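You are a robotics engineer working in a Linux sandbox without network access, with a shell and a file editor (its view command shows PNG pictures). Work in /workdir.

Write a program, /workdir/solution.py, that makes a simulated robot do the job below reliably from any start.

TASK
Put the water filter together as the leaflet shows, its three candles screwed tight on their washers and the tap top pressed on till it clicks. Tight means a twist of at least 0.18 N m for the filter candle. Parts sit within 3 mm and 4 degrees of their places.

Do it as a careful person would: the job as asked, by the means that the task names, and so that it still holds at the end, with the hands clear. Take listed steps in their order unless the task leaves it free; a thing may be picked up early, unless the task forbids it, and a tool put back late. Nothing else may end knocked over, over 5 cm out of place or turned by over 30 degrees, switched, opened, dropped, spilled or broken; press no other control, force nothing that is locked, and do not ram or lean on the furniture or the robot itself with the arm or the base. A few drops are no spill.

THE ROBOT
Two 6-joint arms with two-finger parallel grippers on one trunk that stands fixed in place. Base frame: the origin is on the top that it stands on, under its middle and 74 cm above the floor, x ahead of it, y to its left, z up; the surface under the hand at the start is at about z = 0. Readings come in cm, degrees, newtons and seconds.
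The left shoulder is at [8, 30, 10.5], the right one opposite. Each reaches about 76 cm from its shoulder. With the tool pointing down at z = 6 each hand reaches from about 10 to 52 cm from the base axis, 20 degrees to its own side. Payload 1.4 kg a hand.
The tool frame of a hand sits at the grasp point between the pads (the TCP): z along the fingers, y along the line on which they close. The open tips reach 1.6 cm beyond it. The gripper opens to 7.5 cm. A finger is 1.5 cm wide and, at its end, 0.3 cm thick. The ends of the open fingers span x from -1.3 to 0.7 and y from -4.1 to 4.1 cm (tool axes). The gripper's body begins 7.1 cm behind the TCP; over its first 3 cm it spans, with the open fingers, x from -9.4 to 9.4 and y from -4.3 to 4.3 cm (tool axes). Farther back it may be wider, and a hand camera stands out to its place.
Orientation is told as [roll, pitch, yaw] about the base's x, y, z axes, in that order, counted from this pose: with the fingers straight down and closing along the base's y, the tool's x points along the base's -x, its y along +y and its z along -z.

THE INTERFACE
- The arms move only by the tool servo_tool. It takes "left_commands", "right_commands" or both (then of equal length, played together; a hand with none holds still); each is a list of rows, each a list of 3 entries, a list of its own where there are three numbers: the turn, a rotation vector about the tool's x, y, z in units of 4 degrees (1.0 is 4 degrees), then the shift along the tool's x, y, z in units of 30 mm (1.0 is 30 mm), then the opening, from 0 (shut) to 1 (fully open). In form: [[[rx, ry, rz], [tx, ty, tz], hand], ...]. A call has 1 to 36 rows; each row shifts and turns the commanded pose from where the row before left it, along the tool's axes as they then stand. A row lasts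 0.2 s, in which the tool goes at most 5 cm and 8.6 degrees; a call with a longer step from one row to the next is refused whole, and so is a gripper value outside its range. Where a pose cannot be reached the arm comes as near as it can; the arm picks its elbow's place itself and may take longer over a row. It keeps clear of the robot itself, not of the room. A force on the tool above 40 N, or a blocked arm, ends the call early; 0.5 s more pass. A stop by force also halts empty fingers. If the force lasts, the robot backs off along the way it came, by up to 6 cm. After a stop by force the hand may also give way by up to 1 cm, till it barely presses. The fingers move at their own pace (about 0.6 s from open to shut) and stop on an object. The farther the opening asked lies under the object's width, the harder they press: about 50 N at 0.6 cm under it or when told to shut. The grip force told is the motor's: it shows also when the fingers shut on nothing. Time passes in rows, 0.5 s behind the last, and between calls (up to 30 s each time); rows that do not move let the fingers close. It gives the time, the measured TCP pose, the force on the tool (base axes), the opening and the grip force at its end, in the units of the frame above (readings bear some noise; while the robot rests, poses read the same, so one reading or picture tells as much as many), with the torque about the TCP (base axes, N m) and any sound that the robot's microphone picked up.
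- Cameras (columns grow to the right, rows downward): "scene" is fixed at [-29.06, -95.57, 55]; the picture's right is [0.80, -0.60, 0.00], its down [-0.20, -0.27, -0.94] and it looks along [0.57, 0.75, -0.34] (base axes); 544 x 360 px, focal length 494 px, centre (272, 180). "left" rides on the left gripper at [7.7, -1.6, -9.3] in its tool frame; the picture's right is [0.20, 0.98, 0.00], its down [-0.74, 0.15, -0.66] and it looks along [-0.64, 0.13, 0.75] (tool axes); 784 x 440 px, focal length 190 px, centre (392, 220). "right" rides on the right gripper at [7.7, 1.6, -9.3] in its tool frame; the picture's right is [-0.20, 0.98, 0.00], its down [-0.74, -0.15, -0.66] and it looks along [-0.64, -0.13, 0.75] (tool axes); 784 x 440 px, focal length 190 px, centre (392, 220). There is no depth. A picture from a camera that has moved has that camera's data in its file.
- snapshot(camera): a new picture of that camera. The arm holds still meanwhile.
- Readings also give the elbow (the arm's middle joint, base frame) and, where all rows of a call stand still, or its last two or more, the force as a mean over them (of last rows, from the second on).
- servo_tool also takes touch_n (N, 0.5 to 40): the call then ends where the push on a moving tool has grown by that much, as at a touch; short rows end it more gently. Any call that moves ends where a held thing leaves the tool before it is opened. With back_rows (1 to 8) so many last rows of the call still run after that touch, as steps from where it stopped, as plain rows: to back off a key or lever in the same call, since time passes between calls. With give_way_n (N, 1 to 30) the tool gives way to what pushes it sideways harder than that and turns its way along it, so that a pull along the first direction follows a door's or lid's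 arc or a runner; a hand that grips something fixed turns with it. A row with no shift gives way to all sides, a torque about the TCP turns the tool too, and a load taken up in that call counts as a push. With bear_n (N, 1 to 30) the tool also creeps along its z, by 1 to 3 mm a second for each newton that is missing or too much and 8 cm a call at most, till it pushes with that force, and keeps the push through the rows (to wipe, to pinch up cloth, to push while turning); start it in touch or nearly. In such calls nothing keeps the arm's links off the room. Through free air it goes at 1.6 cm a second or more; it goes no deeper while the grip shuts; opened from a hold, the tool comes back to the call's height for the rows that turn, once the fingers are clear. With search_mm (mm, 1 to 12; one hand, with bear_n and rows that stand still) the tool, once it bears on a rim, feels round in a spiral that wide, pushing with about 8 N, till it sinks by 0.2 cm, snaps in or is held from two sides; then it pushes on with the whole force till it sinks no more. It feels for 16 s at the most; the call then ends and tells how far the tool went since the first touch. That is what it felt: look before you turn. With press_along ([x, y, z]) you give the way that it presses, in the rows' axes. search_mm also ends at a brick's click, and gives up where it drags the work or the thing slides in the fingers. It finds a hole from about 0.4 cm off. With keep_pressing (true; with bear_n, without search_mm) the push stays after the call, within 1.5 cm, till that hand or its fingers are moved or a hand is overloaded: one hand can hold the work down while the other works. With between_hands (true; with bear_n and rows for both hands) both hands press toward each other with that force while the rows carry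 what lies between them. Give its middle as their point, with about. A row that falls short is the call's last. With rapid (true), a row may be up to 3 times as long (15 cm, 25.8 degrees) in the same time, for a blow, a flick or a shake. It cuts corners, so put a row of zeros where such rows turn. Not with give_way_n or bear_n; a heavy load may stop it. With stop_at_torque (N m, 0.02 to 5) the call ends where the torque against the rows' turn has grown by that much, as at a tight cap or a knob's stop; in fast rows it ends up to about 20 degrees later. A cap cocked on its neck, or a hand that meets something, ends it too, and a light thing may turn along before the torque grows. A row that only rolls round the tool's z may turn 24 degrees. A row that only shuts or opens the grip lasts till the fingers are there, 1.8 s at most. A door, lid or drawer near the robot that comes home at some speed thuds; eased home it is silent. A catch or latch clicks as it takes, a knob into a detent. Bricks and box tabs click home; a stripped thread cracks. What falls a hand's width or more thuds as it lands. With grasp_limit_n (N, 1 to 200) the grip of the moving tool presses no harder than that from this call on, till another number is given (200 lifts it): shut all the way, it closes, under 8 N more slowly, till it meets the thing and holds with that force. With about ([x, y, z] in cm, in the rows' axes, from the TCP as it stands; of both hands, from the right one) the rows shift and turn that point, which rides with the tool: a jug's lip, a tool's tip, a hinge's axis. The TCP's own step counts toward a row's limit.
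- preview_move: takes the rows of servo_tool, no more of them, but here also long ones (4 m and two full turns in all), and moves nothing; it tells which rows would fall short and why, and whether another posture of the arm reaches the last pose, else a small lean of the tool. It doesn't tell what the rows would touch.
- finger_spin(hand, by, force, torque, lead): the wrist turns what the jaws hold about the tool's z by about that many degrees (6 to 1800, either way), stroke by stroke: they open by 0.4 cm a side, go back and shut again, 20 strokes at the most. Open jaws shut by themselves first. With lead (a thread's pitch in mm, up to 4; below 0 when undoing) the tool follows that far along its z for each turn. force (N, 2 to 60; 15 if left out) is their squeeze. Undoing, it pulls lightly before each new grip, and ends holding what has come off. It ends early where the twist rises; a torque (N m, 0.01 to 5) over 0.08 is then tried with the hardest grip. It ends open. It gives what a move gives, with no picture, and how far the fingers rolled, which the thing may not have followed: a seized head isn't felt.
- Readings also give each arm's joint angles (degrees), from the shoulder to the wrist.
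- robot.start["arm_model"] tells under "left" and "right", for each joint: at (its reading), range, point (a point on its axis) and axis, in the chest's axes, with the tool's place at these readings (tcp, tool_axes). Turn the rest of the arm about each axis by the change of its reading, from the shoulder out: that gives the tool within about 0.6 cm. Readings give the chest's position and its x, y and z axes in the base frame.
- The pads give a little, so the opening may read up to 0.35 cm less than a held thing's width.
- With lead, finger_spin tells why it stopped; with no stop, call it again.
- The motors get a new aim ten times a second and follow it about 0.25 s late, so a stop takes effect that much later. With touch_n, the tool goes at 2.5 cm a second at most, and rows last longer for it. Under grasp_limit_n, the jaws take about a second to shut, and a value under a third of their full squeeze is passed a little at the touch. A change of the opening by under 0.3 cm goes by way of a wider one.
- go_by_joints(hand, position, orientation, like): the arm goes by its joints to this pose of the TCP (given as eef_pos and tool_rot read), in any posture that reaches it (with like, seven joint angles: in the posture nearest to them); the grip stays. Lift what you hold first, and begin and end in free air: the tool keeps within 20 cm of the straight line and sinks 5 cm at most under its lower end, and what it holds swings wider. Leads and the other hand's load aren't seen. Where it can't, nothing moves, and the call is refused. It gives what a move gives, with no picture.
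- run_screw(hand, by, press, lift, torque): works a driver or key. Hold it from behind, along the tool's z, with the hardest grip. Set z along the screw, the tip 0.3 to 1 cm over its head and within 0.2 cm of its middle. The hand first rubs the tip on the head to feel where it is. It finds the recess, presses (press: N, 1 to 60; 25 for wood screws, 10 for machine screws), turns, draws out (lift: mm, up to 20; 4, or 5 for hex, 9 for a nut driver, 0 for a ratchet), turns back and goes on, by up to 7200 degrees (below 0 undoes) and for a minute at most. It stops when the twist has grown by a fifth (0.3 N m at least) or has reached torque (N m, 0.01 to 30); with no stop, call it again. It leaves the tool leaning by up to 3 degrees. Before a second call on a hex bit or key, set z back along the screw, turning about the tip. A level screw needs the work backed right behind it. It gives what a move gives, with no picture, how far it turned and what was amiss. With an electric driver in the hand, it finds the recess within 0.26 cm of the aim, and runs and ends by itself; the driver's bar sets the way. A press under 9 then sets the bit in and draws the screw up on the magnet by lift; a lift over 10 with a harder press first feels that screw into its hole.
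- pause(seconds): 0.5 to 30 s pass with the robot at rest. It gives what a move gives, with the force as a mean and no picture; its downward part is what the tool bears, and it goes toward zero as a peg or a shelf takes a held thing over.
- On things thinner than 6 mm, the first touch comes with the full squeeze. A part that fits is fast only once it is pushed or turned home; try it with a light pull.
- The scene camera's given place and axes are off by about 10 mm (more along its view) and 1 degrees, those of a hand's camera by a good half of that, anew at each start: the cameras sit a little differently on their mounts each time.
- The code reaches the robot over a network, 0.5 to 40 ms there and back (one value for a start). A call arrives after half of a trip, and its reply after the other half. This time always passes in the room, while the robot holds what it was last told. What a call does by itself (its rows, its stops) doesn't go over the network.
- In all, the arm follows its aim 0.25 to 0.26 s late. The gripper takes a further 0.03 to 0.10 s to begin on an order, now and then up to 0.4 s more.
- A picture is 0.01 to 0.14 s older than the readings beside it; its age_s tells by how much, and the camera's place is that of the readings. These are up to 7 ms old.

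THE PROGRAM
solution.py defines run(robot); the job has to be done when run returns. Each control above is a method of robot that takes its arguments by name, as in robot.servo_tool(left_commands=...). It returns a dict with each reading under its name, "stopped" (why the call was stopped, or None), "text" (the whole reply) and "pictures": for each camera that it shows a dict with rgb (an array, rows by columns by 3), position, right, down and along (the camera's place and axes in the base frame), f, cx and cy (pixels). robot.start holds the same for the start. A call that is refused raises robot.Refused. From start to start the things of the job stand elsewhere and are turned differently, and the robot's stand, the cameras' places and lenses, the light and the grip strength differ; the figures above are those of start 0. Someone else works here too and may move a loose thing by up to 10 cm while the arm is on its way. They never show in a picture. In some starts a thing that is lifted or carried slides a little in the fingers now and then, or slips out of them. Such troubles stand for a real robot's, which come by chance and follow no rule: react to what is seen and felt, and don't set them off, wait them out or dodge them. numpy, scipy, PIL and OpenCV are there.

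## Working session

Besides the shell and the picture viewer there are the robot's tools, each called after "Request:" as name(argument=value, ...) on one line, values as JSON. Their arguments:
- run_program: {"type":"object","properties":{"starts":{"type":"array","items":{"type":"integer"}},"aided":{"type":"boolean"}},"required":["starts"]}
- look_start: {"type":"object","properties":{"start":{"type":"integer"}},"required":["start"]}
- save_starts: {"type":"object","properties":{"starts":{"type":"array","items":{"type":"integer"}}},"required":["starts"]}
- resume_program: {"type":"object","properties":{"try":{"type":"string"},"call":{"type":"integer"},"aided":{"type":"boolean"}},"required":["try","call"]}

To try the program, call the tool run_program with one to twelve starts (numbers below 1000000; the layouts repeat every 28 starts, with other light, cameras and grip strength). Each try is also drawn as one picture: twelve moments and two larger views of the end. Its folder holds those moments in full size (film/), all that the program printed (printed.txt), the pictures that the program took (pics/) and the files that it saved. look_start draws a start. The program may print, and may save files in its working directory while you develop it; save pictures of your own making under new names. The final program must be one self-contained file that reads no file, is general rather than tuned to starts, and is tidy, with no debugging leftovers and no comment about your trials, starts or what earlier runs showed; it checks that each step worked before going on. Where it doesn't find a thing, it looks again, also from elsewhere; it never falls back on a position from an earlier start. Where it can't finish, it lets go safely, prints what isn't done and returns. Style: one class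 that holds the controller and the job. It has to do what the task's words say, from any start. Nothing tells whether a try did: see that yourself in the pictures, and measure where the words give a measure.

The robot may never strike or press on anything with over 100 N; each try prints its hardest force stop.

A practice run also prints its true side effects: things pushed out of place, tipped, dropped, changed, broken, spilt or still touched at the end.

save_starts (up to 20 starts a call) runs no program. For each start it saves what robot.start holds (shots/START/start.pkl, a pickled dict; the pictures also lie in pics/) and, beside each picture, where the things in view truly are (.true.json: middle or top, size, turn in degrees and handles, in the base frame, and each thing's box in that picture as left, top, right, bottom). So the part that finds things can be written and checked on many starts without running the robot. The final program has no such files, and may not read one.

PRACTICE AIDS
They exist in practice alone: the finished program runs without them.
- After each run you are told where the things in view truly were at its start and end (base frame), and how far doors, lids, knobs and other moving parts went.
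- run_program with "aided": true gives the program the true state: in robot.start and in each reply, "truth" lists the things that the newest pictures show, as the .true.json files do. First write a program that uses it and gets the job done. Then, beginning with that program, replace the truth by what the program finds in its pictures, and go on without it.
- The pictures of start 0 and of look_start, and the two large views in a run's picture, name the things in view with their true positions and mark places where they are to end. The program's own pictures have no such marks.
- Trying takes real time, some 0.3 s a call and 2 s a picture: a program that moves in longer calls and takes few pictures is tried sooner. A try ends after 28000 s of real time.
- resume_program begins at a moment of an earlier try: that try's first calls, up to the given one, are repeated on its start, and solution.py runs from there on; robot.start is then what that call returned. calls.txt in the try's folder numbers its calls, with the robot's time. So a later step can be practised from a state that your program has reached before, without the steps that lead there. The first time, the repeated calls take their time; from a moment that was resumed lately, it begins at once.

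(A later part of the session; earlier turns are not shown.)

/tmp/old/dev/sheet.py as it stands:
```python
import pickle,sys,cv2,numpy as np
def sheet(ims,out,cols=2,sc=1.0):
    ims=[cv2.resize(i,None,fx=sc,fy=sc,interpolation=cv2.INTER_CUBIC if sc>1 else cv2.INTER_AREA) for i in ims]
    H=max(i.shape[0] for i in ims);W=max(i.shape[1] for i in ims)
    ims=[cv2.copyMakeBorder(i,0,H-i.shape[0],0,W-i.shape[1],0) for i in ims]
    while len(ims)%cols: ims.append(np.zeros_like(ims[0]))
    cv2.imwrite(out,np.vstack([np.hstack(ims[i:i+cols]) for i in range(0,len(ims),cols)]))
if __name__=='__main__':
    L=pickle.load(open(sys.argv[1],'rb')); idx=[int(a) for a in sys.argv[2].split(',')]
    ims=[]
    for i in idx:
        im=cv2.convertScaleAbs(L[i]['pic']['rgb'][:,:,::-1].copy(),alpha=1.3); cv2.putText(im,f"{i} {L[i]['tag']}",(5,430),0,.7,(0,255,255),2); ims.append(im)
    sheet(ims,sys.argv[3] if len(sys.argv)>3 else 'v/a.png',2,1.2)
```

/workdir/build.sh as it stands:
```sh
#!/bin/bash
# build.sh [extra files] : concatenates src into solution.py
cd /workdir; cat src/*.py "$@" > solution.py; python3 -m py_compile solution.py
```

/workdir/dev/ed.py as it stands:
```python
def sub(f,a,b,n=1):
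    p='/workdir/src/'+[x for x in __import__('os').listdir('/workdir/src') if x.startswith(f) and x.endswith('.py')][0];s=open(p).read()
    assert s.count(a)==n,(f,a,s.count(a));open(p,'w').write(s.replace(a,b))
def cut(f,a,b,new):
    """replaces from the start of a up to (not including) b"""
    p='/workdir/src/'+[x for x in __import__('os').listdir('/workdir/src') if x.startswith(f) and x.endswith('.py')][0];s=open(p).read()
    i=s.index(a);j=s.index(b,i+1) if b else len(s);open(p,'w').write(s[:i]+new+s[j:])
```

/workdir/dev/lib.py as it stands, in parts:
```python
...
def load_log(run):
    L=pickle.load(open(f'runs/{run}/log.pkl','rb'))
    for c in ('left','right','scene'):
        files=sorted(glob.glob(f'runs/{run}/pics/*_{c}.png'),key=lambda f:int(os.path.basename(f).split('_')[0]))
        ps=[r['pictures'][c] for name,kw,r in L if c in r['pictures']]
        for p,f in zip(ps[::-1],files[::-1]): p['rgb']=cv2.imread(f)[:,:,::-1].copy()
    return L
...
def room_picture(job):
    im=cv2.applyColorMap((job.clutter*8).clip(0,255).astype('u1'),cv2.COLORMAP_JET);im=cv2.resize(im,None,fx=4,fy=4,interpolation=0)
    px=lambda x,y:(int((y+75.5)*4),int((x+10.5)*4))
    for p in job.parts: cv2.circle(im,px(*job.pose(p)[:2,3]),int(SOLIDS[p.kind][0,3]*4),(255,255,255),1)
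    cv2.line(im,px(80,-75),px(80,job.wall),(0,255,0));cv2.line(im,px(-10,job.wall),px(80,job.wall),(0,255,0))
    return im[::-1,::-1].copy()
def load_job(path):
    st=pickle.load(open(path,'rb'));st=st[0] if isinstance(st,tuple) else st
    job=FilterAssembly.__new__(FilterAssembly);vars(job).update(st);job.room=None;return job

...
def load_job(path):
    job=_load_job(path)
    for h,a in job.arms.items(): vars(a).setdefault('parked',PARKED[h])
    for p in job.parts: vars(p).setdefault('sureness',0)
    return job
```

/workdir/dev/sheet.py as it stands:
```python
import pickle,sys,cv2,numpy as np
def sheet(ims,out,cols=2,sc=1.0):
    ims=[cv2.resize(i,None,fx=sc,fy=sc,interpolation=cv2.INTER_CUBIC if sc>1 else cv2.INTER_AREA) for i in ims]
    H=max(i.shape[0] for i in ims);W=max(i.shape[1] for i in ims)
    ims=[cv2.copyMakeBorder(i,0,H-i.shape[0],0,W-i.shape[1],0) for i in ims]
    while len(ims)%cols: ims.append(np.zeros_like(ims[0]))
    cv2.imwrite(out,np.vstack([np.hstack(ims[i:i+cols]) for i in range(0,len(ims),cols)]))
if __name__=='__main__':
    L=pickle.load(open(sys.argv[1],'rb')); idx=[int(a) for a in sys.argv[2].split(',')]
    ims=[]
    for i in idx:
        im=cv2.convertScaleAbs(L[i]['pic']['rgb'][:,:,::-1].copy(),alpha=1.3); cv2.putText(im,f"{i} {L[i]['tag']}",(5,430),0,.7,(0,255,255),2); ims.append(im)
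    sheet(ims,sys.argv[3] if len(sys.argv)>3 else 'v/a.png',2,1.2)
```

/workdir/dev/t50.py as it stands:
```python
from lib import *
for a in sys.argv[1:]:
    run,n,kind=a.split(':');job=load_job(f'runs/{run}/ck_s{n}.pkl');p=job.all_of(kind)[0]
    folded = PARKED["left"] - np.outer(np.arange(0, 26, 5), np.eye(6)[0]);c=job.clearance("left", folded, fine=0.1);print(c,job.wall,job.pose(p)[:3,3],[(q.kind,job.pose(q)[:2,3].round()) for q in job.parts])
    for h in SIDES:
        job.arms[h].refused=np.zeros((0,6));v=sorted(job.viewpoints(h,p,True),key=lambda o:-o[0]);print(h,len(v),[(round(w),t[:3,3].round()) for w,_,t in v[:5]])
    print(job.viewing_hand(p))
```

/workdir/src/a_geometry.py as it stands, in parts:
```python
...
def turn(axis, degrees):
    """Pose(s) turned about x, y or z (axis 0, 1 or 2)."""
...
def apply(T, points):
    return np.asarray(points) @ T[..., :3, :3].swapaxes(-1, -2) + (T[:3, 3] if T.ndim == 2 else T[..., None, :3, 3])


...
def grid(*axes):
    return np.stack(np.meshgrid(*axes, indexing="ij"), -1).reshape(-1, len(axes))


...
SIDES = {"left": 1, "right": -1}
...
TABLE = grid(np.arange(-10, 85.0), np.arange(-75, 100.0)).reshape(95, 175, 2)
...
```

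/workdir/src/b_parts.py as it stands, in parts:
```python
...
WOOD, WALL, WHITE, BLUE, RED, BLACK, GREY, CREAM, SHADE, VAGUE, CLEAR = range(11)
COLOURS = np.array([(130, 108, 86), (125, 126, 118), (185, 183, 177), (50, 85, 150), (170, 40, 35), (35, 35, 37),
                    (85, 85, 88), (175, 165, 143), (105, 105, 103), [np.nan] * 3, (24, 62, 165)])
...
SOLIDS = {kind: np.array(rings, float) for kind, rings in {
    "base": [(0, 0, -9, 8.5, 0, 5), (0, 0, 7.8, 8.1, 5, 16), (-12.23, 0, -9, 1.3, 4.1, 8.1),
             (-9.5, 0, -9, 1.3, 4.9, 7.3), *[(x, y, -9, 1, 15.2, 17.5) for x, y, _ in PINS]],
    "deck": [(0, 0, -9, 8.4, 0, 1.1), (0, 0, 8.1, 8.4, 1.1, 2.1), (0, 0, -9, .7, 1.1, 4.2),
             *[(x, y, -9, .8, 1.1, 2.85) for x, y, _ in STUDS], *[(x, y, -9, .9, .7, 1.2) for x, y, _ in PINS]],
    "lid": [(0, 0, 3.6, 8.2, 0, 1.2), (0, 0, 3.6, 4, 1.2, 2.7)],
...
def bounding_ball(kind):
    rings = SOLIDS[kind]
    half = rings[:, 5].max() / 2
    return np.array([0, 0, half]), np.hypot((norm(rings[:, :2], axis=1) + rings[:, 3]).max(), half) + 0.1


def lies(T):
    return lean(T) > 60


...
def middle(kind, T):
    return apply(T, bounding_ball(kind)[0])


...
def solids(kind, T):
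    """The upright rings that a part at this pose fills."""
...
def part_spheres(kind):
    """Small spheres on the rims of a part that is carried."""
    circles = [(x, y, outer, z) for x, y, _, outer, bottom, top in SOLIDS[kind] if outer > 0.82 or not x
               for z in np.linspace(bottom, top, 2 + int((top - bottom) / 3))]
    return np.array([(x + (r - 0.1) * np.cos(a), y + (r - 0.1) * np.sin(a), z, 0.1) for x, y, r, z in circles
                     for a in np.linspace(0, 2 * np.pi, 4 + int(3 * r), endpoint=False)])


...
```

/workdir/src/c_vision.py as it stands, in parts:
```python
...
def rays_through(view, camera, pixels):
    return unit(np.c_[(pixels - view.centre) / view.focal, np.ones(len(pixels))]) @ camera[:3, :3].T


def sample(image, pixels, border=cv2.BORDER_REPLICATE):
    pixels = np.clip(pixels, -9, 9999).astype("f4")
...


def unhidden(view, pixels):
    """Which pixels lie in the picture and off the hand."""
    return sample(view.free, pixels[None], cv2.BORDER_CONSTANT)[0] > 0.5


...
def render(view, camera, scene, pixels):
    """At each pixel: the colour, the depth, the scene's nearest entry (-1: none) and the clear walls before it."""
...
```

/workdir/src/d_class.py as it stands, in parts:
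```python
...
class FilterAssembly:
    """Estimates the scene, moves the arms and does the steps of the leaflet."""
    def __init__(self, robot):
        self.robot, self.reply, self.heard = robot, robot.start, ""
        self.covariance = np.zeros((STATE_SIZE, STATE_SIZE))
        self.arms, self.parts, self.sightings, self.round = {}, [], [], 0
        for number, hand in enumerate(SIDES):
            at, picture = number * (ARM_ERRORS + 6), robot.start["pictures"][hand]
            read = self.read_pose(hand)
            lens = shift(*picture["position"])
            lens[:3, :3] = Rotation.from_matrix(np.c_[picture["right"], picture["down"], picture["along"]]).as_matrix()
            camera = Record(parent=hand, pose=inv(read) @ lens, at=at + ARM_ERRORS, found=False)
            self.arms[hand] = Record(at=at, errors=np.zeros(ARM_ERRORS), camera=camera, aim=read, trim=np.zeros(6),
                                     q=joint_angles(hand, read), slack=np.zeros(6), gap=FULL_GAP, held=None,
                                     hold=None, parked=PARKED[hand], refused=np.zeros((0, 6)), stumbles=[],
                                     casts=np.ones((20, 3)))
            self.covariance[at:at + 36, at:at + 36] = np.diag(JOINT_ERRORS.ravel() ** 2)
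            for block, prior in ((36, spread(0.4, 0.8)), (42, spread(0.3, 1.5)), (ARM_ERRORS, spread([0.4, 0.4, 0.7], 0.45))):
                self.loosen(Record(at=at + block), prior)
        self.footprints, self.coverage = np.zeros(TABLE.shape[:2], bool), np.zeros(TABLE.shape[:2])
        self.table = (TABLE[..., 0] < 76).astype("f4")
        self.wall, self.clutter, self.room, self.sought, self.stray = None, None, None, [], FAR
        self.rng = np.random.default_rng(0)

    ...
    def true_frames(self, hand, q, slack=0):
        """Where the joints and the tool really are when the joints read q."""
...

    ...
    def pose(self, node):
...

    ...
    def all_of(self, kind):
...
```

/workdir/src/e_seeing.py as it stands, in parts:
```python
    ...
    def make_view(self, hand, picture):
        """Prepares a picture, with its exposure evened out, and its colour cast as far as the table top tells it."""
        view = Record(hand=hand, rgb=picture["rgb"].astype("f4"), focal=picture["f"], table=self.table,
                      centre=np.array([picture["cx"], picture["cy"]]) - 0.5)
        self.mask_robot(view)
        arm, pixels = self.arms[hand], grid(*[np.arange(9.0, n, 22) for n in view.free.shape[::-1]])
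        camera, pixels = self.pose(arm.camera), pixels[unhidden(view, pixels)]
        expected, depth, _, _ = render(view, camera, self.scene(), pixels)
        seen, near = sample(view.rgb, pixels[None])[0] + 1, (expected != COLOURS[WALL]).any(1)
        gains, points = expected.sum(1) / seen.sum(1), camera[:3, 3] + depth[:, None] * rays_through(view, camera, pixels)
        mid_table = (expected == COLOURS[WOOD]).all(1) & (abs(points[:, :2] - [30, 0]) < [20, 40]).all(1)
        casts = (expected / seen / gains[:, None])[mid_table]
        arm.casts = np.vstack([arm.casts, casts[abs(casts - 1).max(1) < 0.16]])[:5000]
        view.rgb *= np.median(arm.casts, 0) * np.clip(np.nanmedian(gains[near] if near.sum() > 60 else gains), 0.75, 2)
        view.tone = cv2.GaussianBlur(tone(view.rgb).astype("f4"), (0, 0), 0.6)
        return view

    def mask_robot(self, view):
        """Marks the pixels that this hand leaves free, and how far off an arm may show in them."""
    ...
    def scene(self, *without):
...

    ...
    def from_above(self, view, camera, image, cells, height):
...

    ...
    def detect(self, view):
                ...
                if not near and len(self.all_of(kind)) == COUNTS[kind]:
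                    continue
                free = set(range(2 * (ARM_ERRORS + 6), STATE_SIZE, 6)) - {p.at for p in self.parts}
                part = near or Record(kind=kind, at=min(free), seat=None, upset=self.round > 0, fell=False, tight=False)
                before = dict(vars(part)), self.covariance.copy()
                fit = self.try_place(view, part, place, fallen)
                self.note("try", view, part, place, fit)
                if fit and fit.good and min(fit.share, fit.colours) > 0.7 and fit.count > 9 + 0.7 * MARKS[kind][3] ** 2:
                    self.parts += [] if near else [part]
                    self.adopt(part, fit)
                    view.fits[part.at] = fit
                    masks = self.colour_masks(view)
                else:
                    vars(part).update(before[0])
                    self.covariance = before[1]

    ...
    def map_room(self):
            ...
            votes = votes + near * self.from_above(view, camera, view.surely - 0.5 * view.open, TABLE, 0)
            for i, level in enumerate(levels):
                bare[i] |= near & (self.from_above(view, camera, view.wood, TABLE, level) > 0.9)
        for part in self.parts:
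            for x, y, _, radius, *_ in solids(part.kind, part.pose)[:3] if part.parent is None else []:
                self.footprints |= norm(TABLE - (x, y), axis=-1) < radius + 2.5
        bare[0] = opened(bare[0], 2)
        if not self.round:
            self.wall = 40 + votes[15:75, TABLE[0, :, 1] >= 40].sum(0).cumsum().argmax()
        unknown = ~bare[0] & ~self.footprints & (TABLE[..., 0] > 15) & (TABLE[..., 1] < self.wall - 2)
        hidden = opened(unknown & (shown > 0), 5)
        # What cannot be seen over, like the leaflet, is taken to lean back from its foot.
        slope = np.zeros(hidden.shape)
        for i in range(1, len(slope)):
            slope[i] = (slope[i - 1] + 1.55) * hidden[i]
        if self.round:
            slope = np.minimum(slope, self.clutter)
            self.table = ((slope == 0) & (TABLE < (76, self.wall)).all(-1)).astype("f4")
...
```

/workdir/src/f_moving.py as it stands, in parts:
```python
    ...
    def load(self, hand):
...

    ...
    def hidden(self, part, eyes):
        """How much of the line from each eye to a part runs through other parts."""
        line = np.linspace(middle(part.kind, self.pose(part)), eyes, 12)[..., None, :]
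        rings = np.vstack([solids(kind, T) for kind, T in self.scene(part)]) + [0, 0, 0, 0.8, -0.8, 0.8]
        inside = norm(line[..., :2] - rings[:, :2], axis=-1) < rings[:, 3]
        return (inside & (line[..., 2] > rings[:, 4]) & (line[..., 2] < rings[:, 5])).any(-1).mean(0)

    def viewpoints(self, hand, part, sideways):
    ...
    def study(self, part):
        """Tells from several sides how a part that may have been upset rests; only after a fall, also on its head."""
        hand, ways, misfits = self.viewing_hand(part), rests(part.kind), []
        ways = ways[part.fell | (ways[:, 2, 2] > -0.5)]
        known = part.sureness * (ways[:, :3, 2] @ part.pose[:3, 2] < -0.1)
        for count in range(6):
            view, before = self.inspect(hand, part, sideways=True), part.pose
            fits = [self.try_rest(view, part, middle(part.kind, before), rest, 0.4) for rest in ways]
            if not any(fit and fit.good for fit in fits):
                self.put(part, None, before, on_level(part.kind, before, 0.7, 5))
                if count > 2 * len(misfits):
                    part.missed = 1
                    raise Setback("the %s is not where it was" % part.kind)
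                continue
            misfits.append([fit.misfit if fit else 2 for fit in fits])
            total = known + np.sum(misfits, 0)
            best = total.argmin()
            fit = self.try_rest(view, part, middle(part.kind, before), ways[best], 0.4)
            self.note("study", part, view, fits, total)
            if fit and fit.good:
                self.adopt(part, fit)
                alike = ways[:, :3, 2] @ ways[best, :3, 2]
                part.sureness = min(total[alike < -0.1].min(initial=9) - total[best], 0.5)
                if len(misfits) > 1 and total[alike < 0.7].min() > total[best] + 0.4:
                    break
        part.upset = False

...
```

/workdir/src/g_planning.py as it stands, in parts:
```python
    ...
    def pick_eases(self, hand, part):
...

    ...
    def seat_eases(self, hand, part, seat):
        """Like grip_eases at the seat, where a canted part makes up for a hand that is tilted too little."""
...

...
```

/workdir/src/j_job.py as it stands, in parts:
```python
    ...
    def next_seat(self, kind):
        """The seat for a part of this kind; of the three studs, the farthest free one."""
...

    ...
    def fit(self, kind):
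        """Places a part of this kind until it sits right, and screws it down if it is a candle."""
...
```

View /workdir/v/a.png

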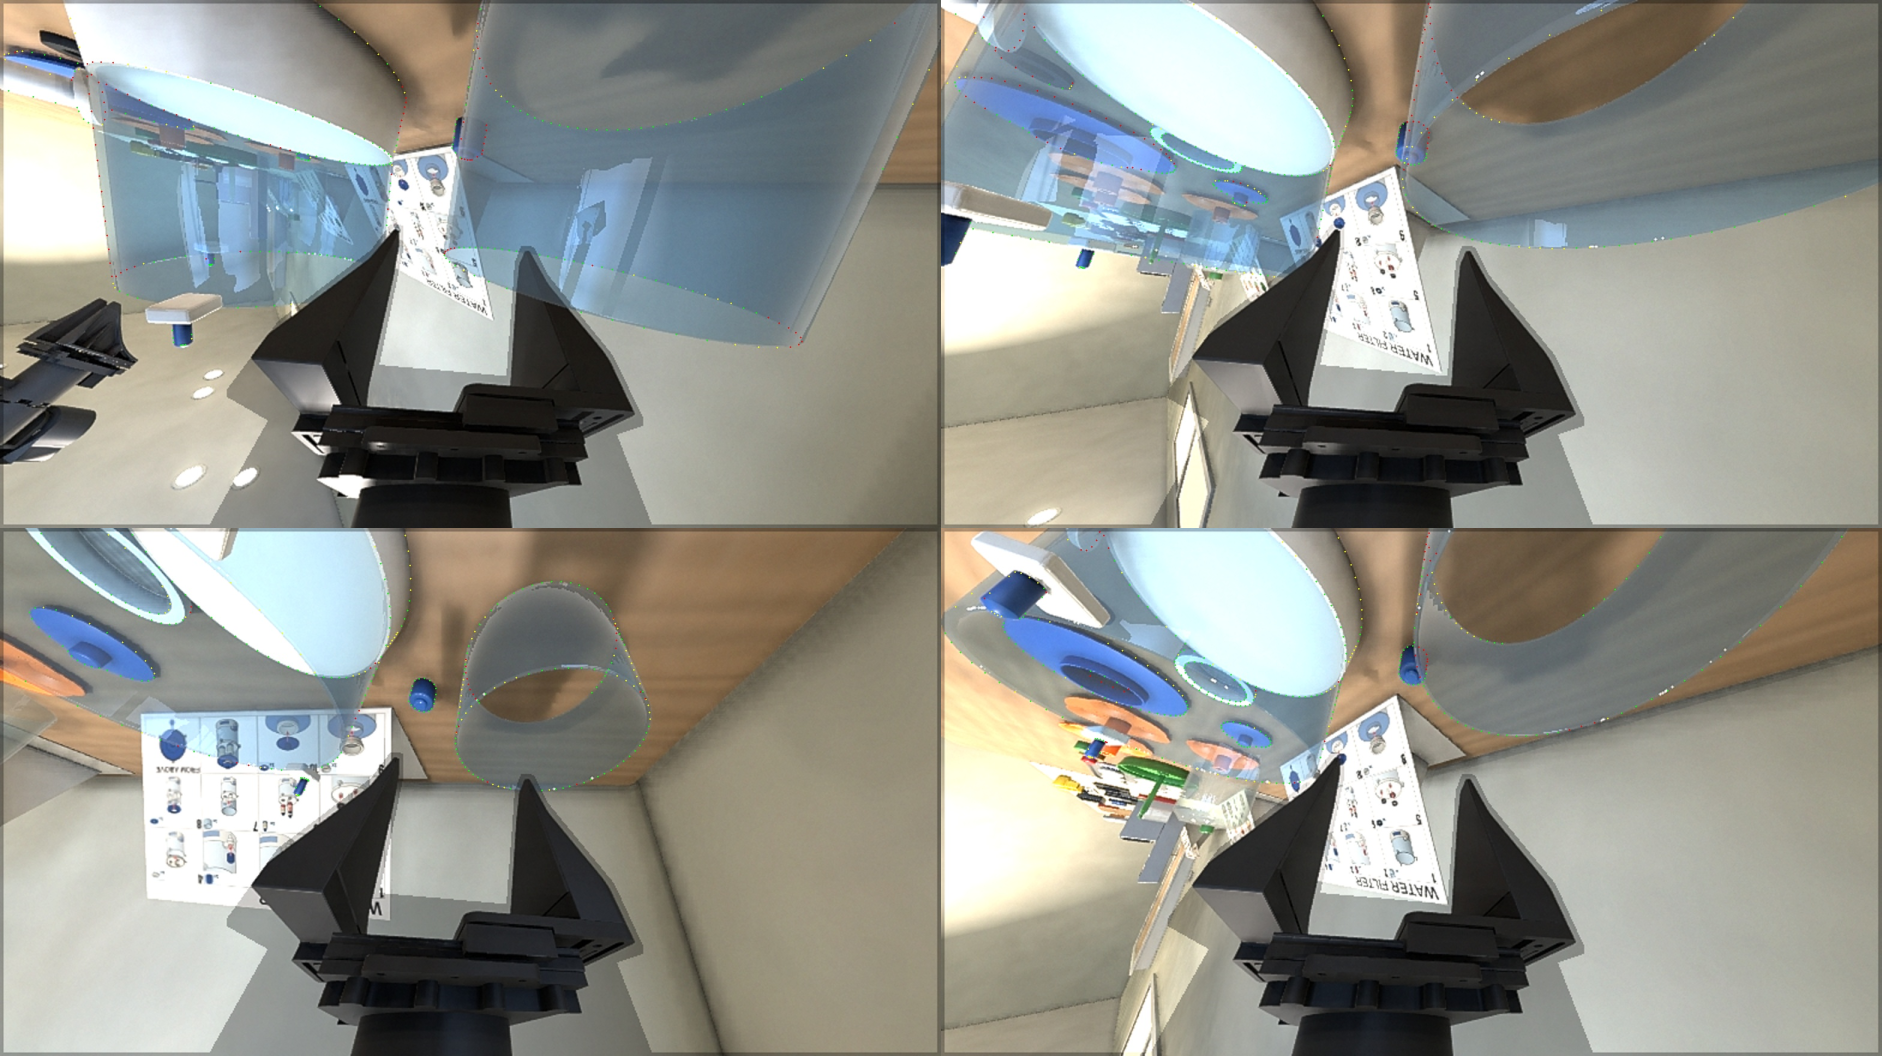

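```bash
cd /workdir; cat > dev/t51.py <<'EOF'
from lib import *
job=load_job('runs/041_start638/ck_s66.pkl');p=job.all_of('deck')[0];seat=job.next_seat('deck')
print(job.wall,[(q.kind,job.pose(q)[:3,3].round(),q.missed) for q in job.parts])
for h in SIDES: print(h,job.pick_eases(h,p).max(),job.seat_eases(h,p,seat).max(),job.arms[h].parked)
cv2.imwrite('v/a.png',room_picture(job))
EOF
python3 dev/t51.py; grep -n "look" runs/041_start638/notes.txt | head -14 | cut -c1-200
```

```text
40 [('base', array([37., 13.,  0.]), 0), ('cap', array([ 41., -19.,  -0.]), 0), ('strainer', array([41., -7.,  0.]), 0), ('deck', array([26., 41.,  0.]), 0), ('tank', array([47., 36., -0.]), 0), ('lid', array([ 25., -20.,   0.]), 0), ('tap top', array([24., 13.,  7.]), 0), ('washer', array([19., -7., -0.]), 0), ('washer', array([16.,  3., -0.]), 0), ('candle', array([15., 11.,  0.]), 0), ('candle', array([14., 25.,  0.]), 0), ('washer', array([ 6.,  6., -0.]), 0), ('candle', array([56., 20.,  0.]), 0), ('seal', array([24., 13.,  7.]), 0)]
left -1.0 1.9513693461086512 [  0. -30.  80.  78.   0.   0.]
right -1.0 1.7555609555233287 [-40. -30.  80.  78.   0.   0.]
2:0 look left 
4:0 look right 
5:2 look left 
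6:4 look right 
7:6 look left 
8:8 look right base n96 sh0.58 col0.97 sur1 m24:0.44 BAD; tank n8 sh0.33 col0.96 sur0 BAD
10:10 look left 
11:12 look right tank n88 sh0.57 col0.95 sur2 BAD
12:14 look left 
13:16 look right 
17:19 look left tank n63 sh0.44 col0.85 sur0 BAD; candle n38 sh0.48 col0.83 sur0 BAD
18:21 look left tank n24 sh0.08 col0.38 sur2 BAD; washer n35 sh0.99 col0.90 sur5 ok; candle n28 sh0.49 col0.77 sur0 BAD; seal n23 sh1.00 col0.92 sur2 ok
19:23 look left tank n18 sh0.20 col0.50 sur0 BAD; washer n39 sh0.96 col0.85 sur1 ok; washer n17 sh1.00 col1.00 sur1 ok; candle n21 sh0.44 col0.69 sur0 BAD; seal n24 sh1.00 col0.88 sur1 ok
21:27 look left tank n24 sh0.08 col0.38 sur1 BAD; washer n34 sh1.00 col0.87 sur2 ok; candle n30 sh0.45 col0.82 sur0 BAD; seal n16 sh1.00 col0.90 sur2 ok
```

View /workdir/v/a.png

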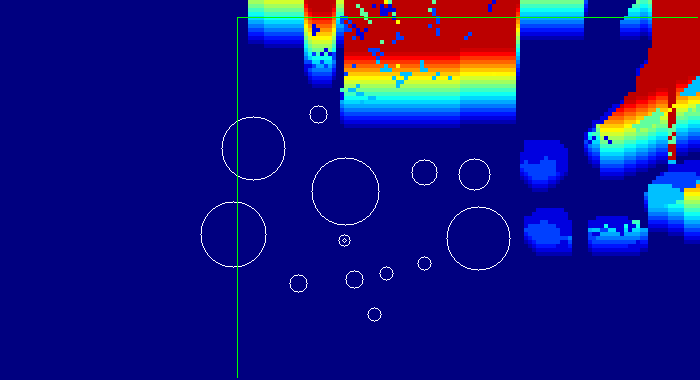

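```bash
cd /workdir; cat > dev/t52.py <<'EOF'
from lib import *
def load_full(run,name):
    job=load_job(f'runs/{run}/ck_{name}.pkl')
    job.sightings=[Record(**{k:np.unpackbits(v).reshape(440,784).astype('f4') if k in('wood','surely','open') else v for k,v in d.items()}) for d in pickle.load(open(f'runs/{run}/sightings.pkl','rb'))][:len(job.sightings)]
    return job
if __name__=='__main__':
  job=load_full('041_start638','0');ims=[]
  for i,v in enumerate(job.sightings):
    if v.hand!='left': continue
    o=cv2.imread(f'runs/041_start638/o{[0,0,2,4,6,8,10,12,14,16][i]:04d}.jpg');o=cv2.resize(o,(588,330))
    m=np.dstack([v.open*.3,v.wood*.6,v.surely])*255;ims.append(np.hstack([o,cv2.resize(m.astype('u1'),(588,330))]))
  cv2.imwrite('v/a.png',np.vstack(ims[1:]))
EOF
python3 dev/t52.py
```

```text
(no output)
```

View /workdir/v/a.png

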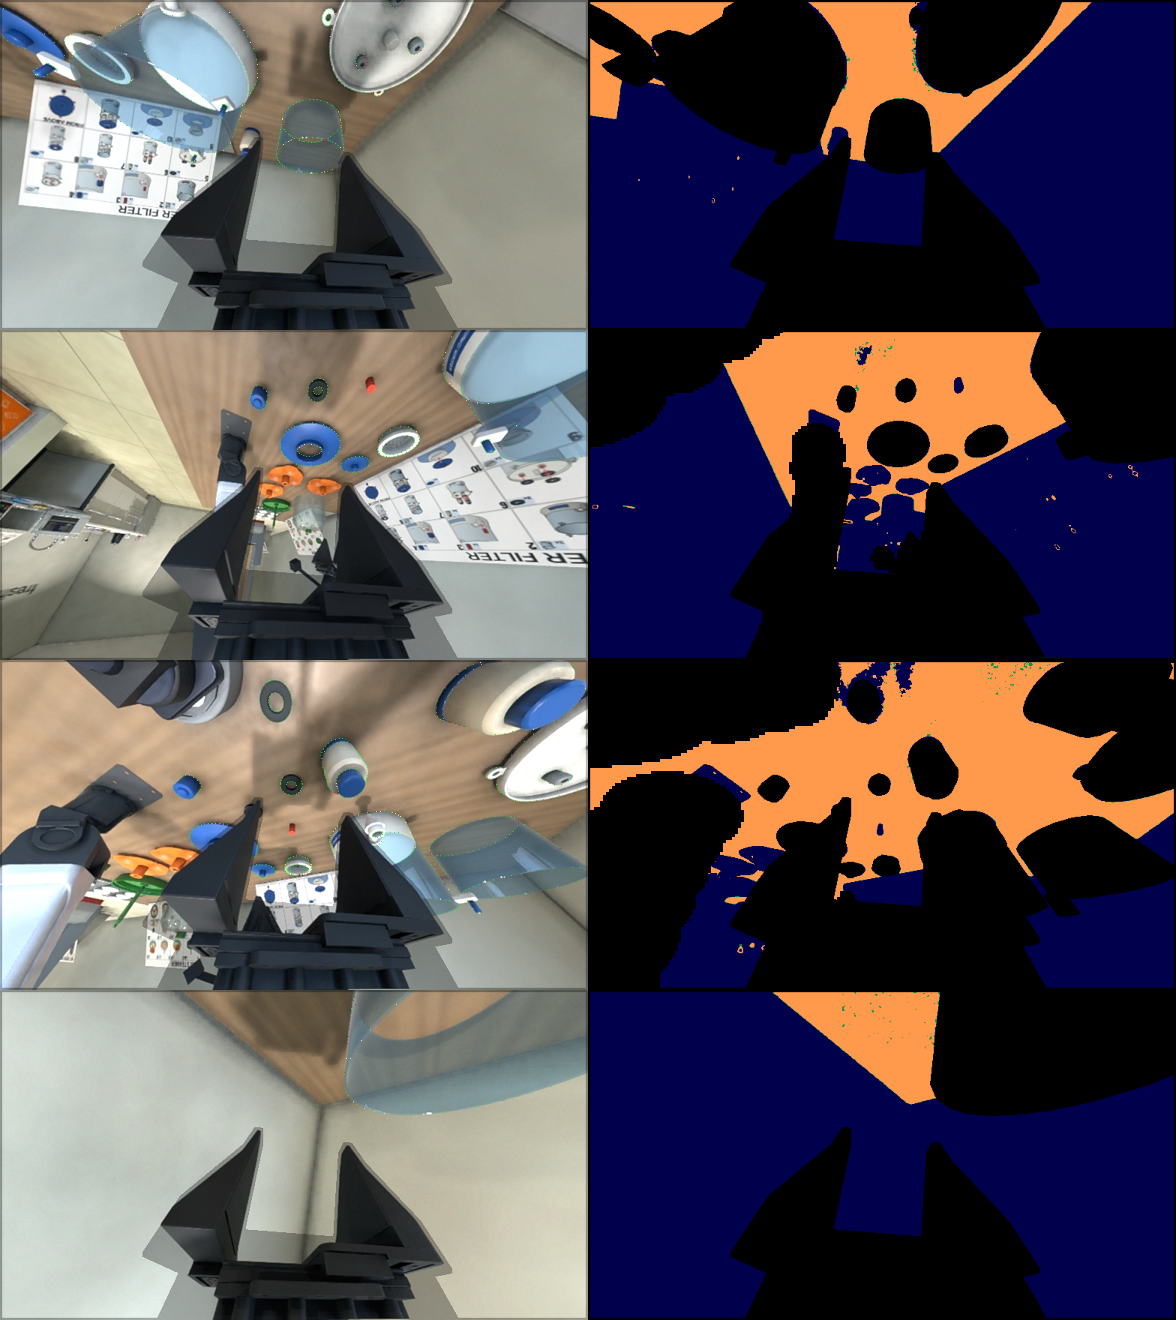

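```bash
cd /workdir; cat > dev/t53.py <<'EOF'
from t52 import *
job=load_full('041_start638','0');ims=[]
for view in job.sightings:
    camera = job.true_frames(view.hand, view.q)[6] @ job.arms[view.hand].camera.pose
    near = norm(TABLE - camera[:2, 3], axis=-1) < 3 * camera[2, 3]
    v=near * job.from_above(view, camera, view.surely - 0.5 * view.open, TABLE, 0)
    print(view.hand,camera[:3,3].round(),(2*v[15:75,110:135].sum(0)).round().astype(int))
    ims.append(cv2.resize((v[::-1,::-1]*250+128).astype('u1'),None,fx=2,fy=2,interpolation=0))
print(job.wall)
cv2.imwrite('v/a.png',np.vstack([np.hstack(ims[:5]),np.hstack(ims[5:10])]))
EOF
python3 dev/t53.py
```

```text
left [23. 28. 21.] [-48 -48 -48 -48 -47 -44 -41 -40 -39 -37 -35 -33 -33 -30 -28 -26 -28 -29 -29 -30 -30 -31 -31 -31 -31]
right [ 31. -28.  23.] [0 0 0 0 0 0 0 0 0 0 0 0 0 0 0 0 0 0 0 0 0 0 0 0 0]
left [20. 28. 29.] [  5   6   5   3   4   5   5   6   8  10  10  13  15  18  21  25  32  36 -18 -37 -38 -39 -40 -41 -43]
right [ 27. -28.  30.] [3 5 7 7 6 6 5 5 5 4 4 3 3 2 2 1 1 0 0 0 0 0 0 0 0]
left [ 9.  7. 29.] [0 0 0 0 0 0 0 0 0 0 0 0 0 0 0 0 0 0 0 0 0 0 0 0 0]
right [ 29. -22.  23.] [-3 -3 -3 -4 -4 -5 -4 -4 -6 -5 -4  1  0  0  0  0  0  0  0  0  0  0  0  0  0]
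left [ 5.  9. 22.] [ 7  6  5  4  3  4  4  5  6  6  7  9 11 12 11 11 10  9 -3 -3 -1  0  0  0  0]
right [ 33. -12.  24.] [ -5  -6  -8  -8  -7  -8  -8  -7  -8  -8  -7  -9  -8  -7  -7  -9 -12 -13 -14 -15 -14 -11  -8  -3   0]
left [49. 21. 21.] [ 8  8  7  7  6  6  5  5  4  4  3  3  2  2  2  1  1  1  1 -1 -1 -1 -1 -2 -2]
right [  1. -18.  22.] [0 0 0 0 0 0 0 0 0 0 0 0 0 0 0 0 0 0 0 0 0 0 0 0 0]
40
```

View /workdir/v/a.png

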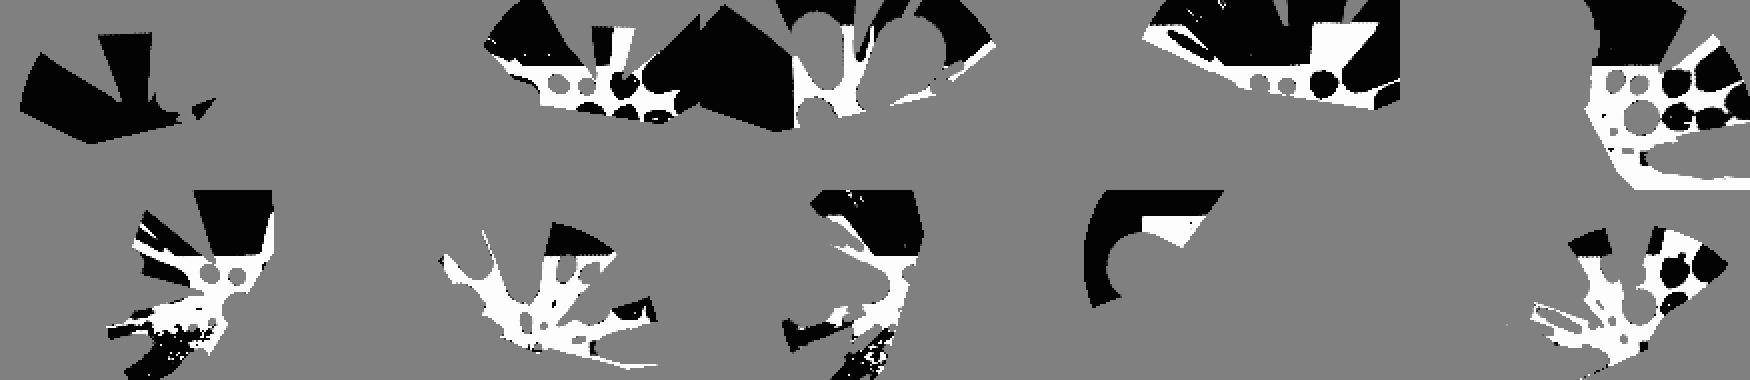

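```bash
cd /workdir; python3 - <<'EOF'
import cv2,glob,numpy as np
f=sorted(glob.glob('runs/041_start638/pics/*left.png'));print(f[:3])
ims=[cv2.imread(x) for x in f[:2]]
cv2.imwrite('v/a.png',np.hstack(ims))
EOF
```

```text
['runs/041_start638/pics/000_left.png', 'runs/041_start638/pics/003_left.png', 'runs/041_start638/pics/008_left.png']
```

View /workdir/v/a.png

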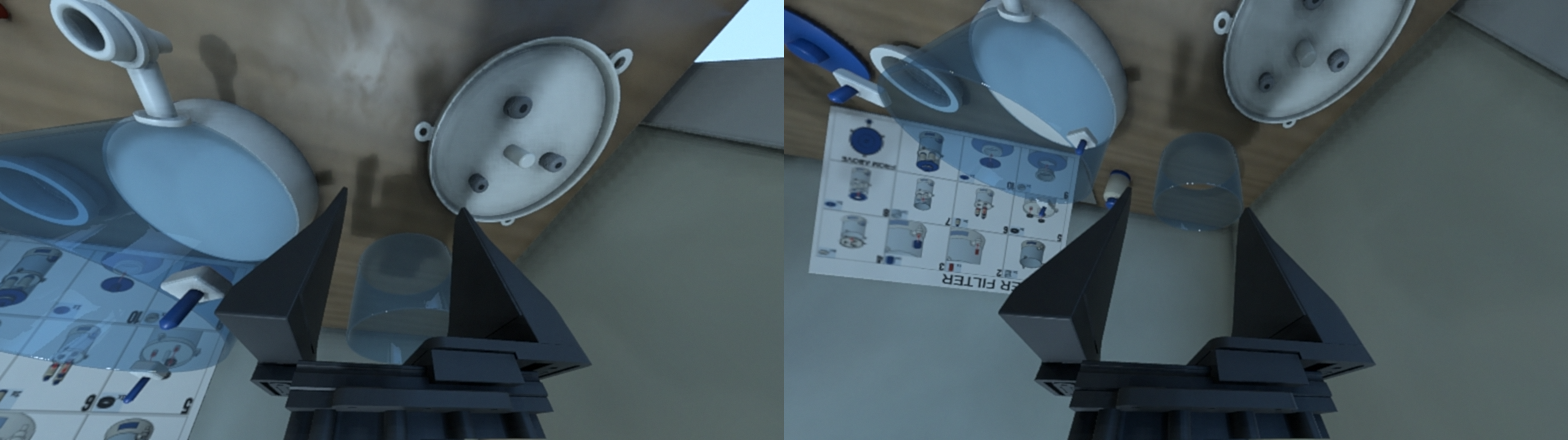

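```bash
cd /workdir; cat > dev/t54.py <<'EOF'
from lib import *
rows=[]
for f in sorted(glob.glob('runs/03[4-9]_*/ck_0.pkl')+glob.glob('runs/041_*/ck_0.pkl')):
    st=pickle.load(open(f,'rb'))[0]
    for h,a in st['arms'].items():
        if hasattr(a,'casts'): rows.append((abs(np.median(a.casts,0)-1).max(),f.split('/')[1],h,np.median(a.casts,0),len(a.casts),st['wall']))
rows.sort(key=lambda r:-r[0])
for r in rows[:14]: print(r[1:])
print(len(rows),np.percentile([r[0] for r in rows],[25,50,75,90]))
L=load_log('041_start638');job=FilterAssembly(Record(start=L[0][2]))
for h in SIDES:
    job.make_view(h,L[0][2]['pictures'][h]);print(h,len(job.arms[h].casts),np.median(job.arms[h].casts,0))
EOF
python3 dev/t54.py; ls shots | wc -l
```

```text
('041_start638', 'left', array([1.15, 0.97, 0.87]), 101, np.int64(40))
('038_start620', 'left', array([0.92, 1.02, 1.12]), 445, np.int64(67))
('039_start630', 'right', array([0.91, 1.04, 1.11]), 567, np.int64(51))
('034_start85', 'left', array([0.95, 1.01, 1.08]), 549, np.int64(82))
('038_start620', 'right', array([0.96, 1.  , 1.06]), 360, np.int64(67))
('041_start639', 'right', array([0.98, 0.99, 1.05]), 587, np.int64(58))
('041_start640', 'right', array([0.97, 1.  , 1.05]), 554, np.int64(49))
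('038_start616', 'right', array([1.05, 0.98, 0.95]), 482, np.int64(47))
('038_start615', 'left', array([1.04, 1.  , 0.95]), 484, np.int64(46))
('041_start641', 'left', array([0.96, 1.01, 1.05]), 624, np.int64(48))
('039_start629', 'right', array([0.96, 1.01, 1.04]), 696, np.int64(57))
('041_start643', 'right', array([1.04, 0.99, 0.96]), 521, np.int64(46))
('036_start94', 'right', array([0.96, 1.01, 1.04]), 713, np.int64(43))
('039_start630', 'left', array([0.99, 0.98, 1.04]), 545, np.int64(51))
122 [0.01 0.02 0.03 0.04]
left 39 [1. 1. 1.]
right 158 [1.02 1.   0.97]
88
```

```bash
cd /workdir; cat > dev/t55.py <<'EOF'
from lib import *
from multiprocessing import Pool
def one(f):
    run=f.split('/')[1];st=pickle.load(open(f,'rb'))[0]
    if not hasattr(st['arms']['left'],'casts'): return []
    start=pickle.load(open(f'runs/{run}/log.pkl','rb'))[0][2];out=[]
    for h in SIDES: start['pictures'][h]['rgb']=cv2.imread(glob.glob(f'runs/{run}/pics/00[0-2]_{h}.png')[0] if 0 else sorted(glob.glob(f'runs/{run}/pics/*_{h}.png'))[0])[:,:,::-1].copy()
    job=FilterAssembly(Record(start=start))
    for h in SIDES:
        p=start['pictures'][h];view=Record(hand=h,rgb=p['rgb'].astype('f4'),focal=p['f'],table=job.table,centre=np.array([p['cx'],p['cy']])-.5);job.mask_robot(view)
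        arm, pixels = job.arms[h], grid(*[np.arange(9.0, n, 22) for n in view.free.shape[::-1]])
        camera, pixels = job.pose(arm.camera), pixels[unhidden(view, pixels)]
        expected, depth, _, _ = render(view, camera, [], pixels)
        seen = sample(view.rgb, pixels[None])[0] + 1
        gains, points = expected.sum(1) / seen.sum(1), camera[:3, 3] + depth[:, None] * rays_through(view, camera, pixels)
        mid = (expected == COLOURS[WOOD]).all(1) & (abs(points[:, :2] - [30, 0]) < [20, 40]).all(1)
        out.append((run,h,(expected/seen/gains[:,None])[mid],np.median(st['arms'][h].casts,0)))
    return out
R=sum(Pool(2).map(one,sorted(glob.glob('runs/03[4-9]_*/ck_0.pkl')+glob.glob('runs/041_*/ck_0.pkl'))),[])
pickle.dump(R,open('/tmp/casts.pkl','wb'))
EOF
python3 dev/t55.py; cat > dev/t56.py <<'EOF'
import pickle,numpy as np
np.set_printoptions(linewidth=200,suppress=True,precision=2)
R=pickle.load(open('/tmp/casts.pkl','rb'))
def old(c): return np.median(np.vstack([np.ones((20,3)),c[abs(c-1).max(1)<.16]]),0)
def new(c,p,w,prior):
    c=np.vstack([np.ones((prior,3)),c[abs(c-1).max(1)<.35]]);warm=c[:,2]-c[:,0]
    return np.median(c[abs(warm-np.percentile(warm,p))<w],0)
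for name,f in [('old',old)]+[((p,w,pr),lambda c,p=p,w=w,pr=pr:new(c,p,w,pr)) for p in (70,80,90) for w in (.1,.15) for pr in (3,)]:
    for mult in ([1,1,1],[1.15,.97,.87],[.87,1.02,1.15]):
        e=np.array([abs(f(c*(m:=np.array(mult)/t))-np.array(mult)).max() for r,h,c,t in R if not (r=='041_start638' and h=='left')])
        print(name,mult,np.percentile(e,[50,90,100]),end=' | ')
    print([f(c) for r,h,c,t in R if r=='041_start638' and h=='left'])
EOF
python3 dev/t56.py
```

```text
old [1, 1, 1] [0.01 0.02 0.03] | old [1.15, 0.97, 0.87] [0.02 0.05 0.08] | old [0.87, 1.02, 1.15] [0.09 0.17 0.18] | [array([1., 1., 1.])]
(70, 0.1, 3) [1, 1, 1] [0.01 0.03 0.04] | (70, 0.1, 3) [1.15, 0.97, 0.87] [0.01 0.02 0.03] | (70, 0.1, 3) [0.87, 1.02, 1.15] [0.01 0.06 0.1 ] | [array([1.19, 0.97, 0.83])]
(70, 0.15, 3) [1, 1, 1] [0.01 0.03 0.04] | (70, 0.15, 3) [1.15, 0.97, 0.87] [0.01 0.02 0.03] | (70, 0.15, 3) [0.87, 1.02, 1.15] [0.01 0.05 0.09] | [array([1.2 , 0.97, 0.82])]
(80, 0.1, 3) [1, 1, 1] [0.01 0.02 0.03] | (80, 0.1, 3) [1.15, 0.97, 0.87] [0.01 0.02 0.25] | (80, 0.1, 3) [0.87, 1.02, 1.15] [0.01 0.03 0.05] | [array([1.18, 0.97, 0.85])]
(80, 0.15, 3) [1, 1, 1] [0.01 0.02 0.04] | (80, 0.15, 3) [1.15, 0.97, 0.87] [0.01 0.02 0.25] | (80, 0.15, 3) [0.87, 1.02, 1.15] [0.01 0.03 0.05] | [array([1.19, 0.97, 0.83])]
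(90, 0.1, 3) [1, 1, 1] [0.01 0.02 0.23] | (90, 0.1, 3) [1.15, 0.97, 0.87] [0.01 0.3  0.37] | (90, 0.1, 3) [0.87, 1.02, 1.15] [0.01 0.02 0.03] | [array([1.17, 0.97, 0.85])]
(90, 0.15, 3) [1, 1, 1] [0.01 0.02 0.25] | (90, 0.15, 3) [1.15, 0.97, 0.87] [0.01 0.32 0.36] | (90, 0.15, 3) [0.87, 1.02, 1.15] [0.01 0.03 0.04] | [array([1.19, 0.97, 0.83])]
```

```bash
cd /workdir; cat > dev/_e.py <<'EOF'
from ed import *
sub('e_','''        arm.casts = np.vstack([arm.casts, casts[abs(casts - 1).max(1) < 0.16]])[:5000]
        view.rgb *= np.median(arm.casts, 0) * np.clip(np.nanmedian(gains[near] if near.sum() > 60 else gains), 0.75, 2)
''','''        arm.casts = np.vstack([arm.casts, casts[abs(casts - 1).max(1) < 0.35]])[:5000]
        # What stands on the table and is not known yet has colder colours than the wood.
        warmth = arm.casts[:, 2] - arm.casts[:, 0]
        view.rgb *= np.median(arm.casts[abs(warmth - np.percentile(warmth, 72, method="nearest")) < 0.12], 0)
        view.rgb *= np.clip(np.nanmedian(gains[near] if near.sum() > 60 else gains), 0.7, 2.5)
''')
sub('d_','casts=np.ones((20, 3))','casts=np.ones((3, 3))')
sub('e_','''            self.wall = 40 + votes[15:75, TABLE[0, :, 1] >= 40].sum(0).cumsum().argmax()
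''','''            least = int(max([40] + [part.pose[1, 3] + SOLIDS[part.kind][0, 3] for part in self.parts]))
            self.wall = least + votes[15:75, TABLE[0, :, 1] >= least].sum(0).cumsum().argmax()
''')
sub('f_','''        """How much of the line from each eye to a part runs through other parts."""
        line = np.linspace(middle(part.kind, self.pose(part)), eyes, 12)[..., None, :]
        rings = np.vstack([solids(kind, T) for kind, T in self.scene(part)]) + [0, 0, 0, 0.8, -0.8, 0.8]
        inside = norm(line[..., :2] - rings[:, :2], axis=-1) < rings[:, 3]
        return (inside & (line[..., 2] > rings[:, 4]) & (line[..., 2] < rings[:, 5])).any(-1).mean(0)
''','''        """From 0 to 1: how much of a part others hide from each eye."""
        lines = np.linspace(apply(self.pose(part), part_spheres(part.kind)[:, None, :3]), eyes, 16)[1:, ..., None, :]
        rings = np.vstack([solids(kind, T) for kind, T in self.scene(part)]) + [0, 0, 0, 0.6, -0.6, 0.6]
        inside = norm(lines[..., :2] - rings[:, :2], axis=-1) < rings[:, 3]
        return (inside & (lines[..., 2] > rings[:, 4]) & (lines[..., 2] < rings[:, 5])).any((0, -1)).mean(0)
''')
EOF
cd dev; python3 _e.py; cd ..; sed -n '/def viewpoints/,/def inspect/p' src/f_moving.py; grep -n "upset" src/*.py
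```

```text
    def viewpoints(self, hand, part, sideways):
        """Places (worth, hand, tool pose) to see a part from another side, if asked squarely across its axis."""
        T, radius, arm = self.pose(part), bounding_ball(part.kind)[1], self.arms[hand]
        centre = middle(part.kind, T)
        away, tilt, back = grid(np.arange(-90, 91, 15), np.arange(-10, 71, 10), radius + np.array([2, 4, 8, 13])).T
        tools = shift(*centre) @ tool_pose(heading(centre - shoulder(hand)[:3, 3]) + away, tilt) @ shift(-2.5, 0, -back)
        q, eyes = self.joints_for(hand, tools), (tools @ arm.camera.pose)[:, :3, 3]
        worth = np.minimum(norm(q - arm.q, axis=1), 40) + self.rng.uniform(0, 20, len(q))
        free = self.clearance(hand, q, load=self.load(hand), fine=0.1)
        worth += 100 * np.minimum(free, 2.2)
        if radius < 6:
            worth -= 100 * np.sqrt(self.hidden(part, eyes))
        if sideways:
            worth -= 100 * abs(unit(eyes - centre) @ T[:3, 2]) + 3 * back
        else:
            worth -= 0.3 * abs(tilt - 10) + abs(back - 4 - radius)
        return [(worth[i], hand, tools[i]) for i in np.flatnonzero(free > 0.5)]

    def inspect(self, hand, part, sideways=False):
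src/e_seeing.py:127:                fit, part.upset = other, part.upset or not part.parent
src/e_seeing.py:161:                part.missed, part.upset = part.missed + 1, True
src/e_seeing.py:271:                part = near or Record(kind=kind, at=min(free), seat=None, upset=self.round > 0, fell=False, tight=False)
src/f_moving.py:335:        """Tells from several sides how a part that may have been upset rests; only after a fall, also on its head."""
src/f_moving.py:359:        part.upset = False
src/h_handling.py:47:            part.missed, part.upset = 1, True
src/h_handling.py:161:        part.missed, part.upset, part.fell, part.sureness = 2, True, True, 0
src/h_handling.py:189:        part.upset = lies(part.pose)
src/j_job.py:28:                if part.upset and kind in FALLEN_MARKS and not part.parent:
```

```bash
cd /workdir; cat > dev/_e.py <<'EOF'
from ed import *
sub('f_','''        lines = np.linspace(apply(self.pose(part), part_spheres(part.kind)[:, None, :3]), eyes, 16)[1:, ..., None, :]
''','''        girth = bounding_ball(part.kind)[0] + turn(2, np.arange(0, 360, 60))[:, :3, 0] * SOLIDS[part.kind][0, 3]
        lines = np.linspace(apply(self.pose(part), girth)[:, None], eyes, 16)[1:, ..., None, :]
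''')
sub('f_','''worth -= 100 * np.sqrt(self.hidden(part, eyes))''','''worth -= 150 * np.sqrt(self.hidden(part, eyes))''')
sub('e_','''                part.missed, part.upset = part.missed + 1, True
''','''                part.missed += 1
''')
sub('e_','''                    self.parts += [] if near else [part]
''','''                    self.parts += [] if near else [part]
                    if near and self.round and norm((fit.pose - before[0]["pose"])[:3, 2:]) > 0.6:
                        part.upset = max(part.upset, 1)
''')
sub('e_','''fit, part.upset = other, part.upset or not part.parent''','''fit, part.upset = other, max(part.upset, not part.parent)''')
sub('e_','''upset=self.round > 0, fell=False''','''upset=min(self.round, 1), fell=False''')
sub('h_','''part.missed, part.upset = 1, True''','''part.missed, part.upset = 1, 2''')
sub('h_','''= 2, True, True, 0''','''= 2, 3, True, 0''')
sub('h_','''part.upset = lies(part.pose)''','''part.upset = 2 * lies(part.pose)''')
sub('f_','''                    part.missed = 1
''','''                    part.missed, part.upset = 1, part.upset - 1
''')
sub('f_','''        part.upset = False
''','''        part.upset = 0
''')
EOF
cd dev; python3 _e.py; cd ..; ./build.sh; python3 dev/t50.py "041_start623:46:tap top"
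```

```text
[3.6 3.6 3.6 3.6 3.6 3.6] 47 [54.29 11.55 -0.01] [('deck', array([31., 36.])), ('tap top', array([54., 12.])), ('washer', array([34., 20.])), ('tank', array([52., 25.])), ('lid', array([ 30., -26.])), ('cap', array([ 47., -25.])), ('strainer', array([ 40., -10.])), ('seal', array([29.,  5.])), ('base', array([41.,  5.])), ('candle', array([18.,  6.])), ('candle', array([9., 1.])), ('washer', array([ 29., -12.])), ('washer', array([ 14., -14.])), ('candle', array([24., 21.]))]
left 17 [(65, array([45., 19., 11.])), (62, array([46., 17., 13.])), (47, array([47., 21., 11.])), (16, array([51., 19., 15.])), (9, array([51., 16., 16.]))]
right 5 [(213, array([53., -2.,  9.])), (193, array([53., -0., 11.])), (128, array([54.,  3.,  7.])), (72, array([54.,  4.,  9.])), (-122, array([49.,  3., 13.]))]
right
```

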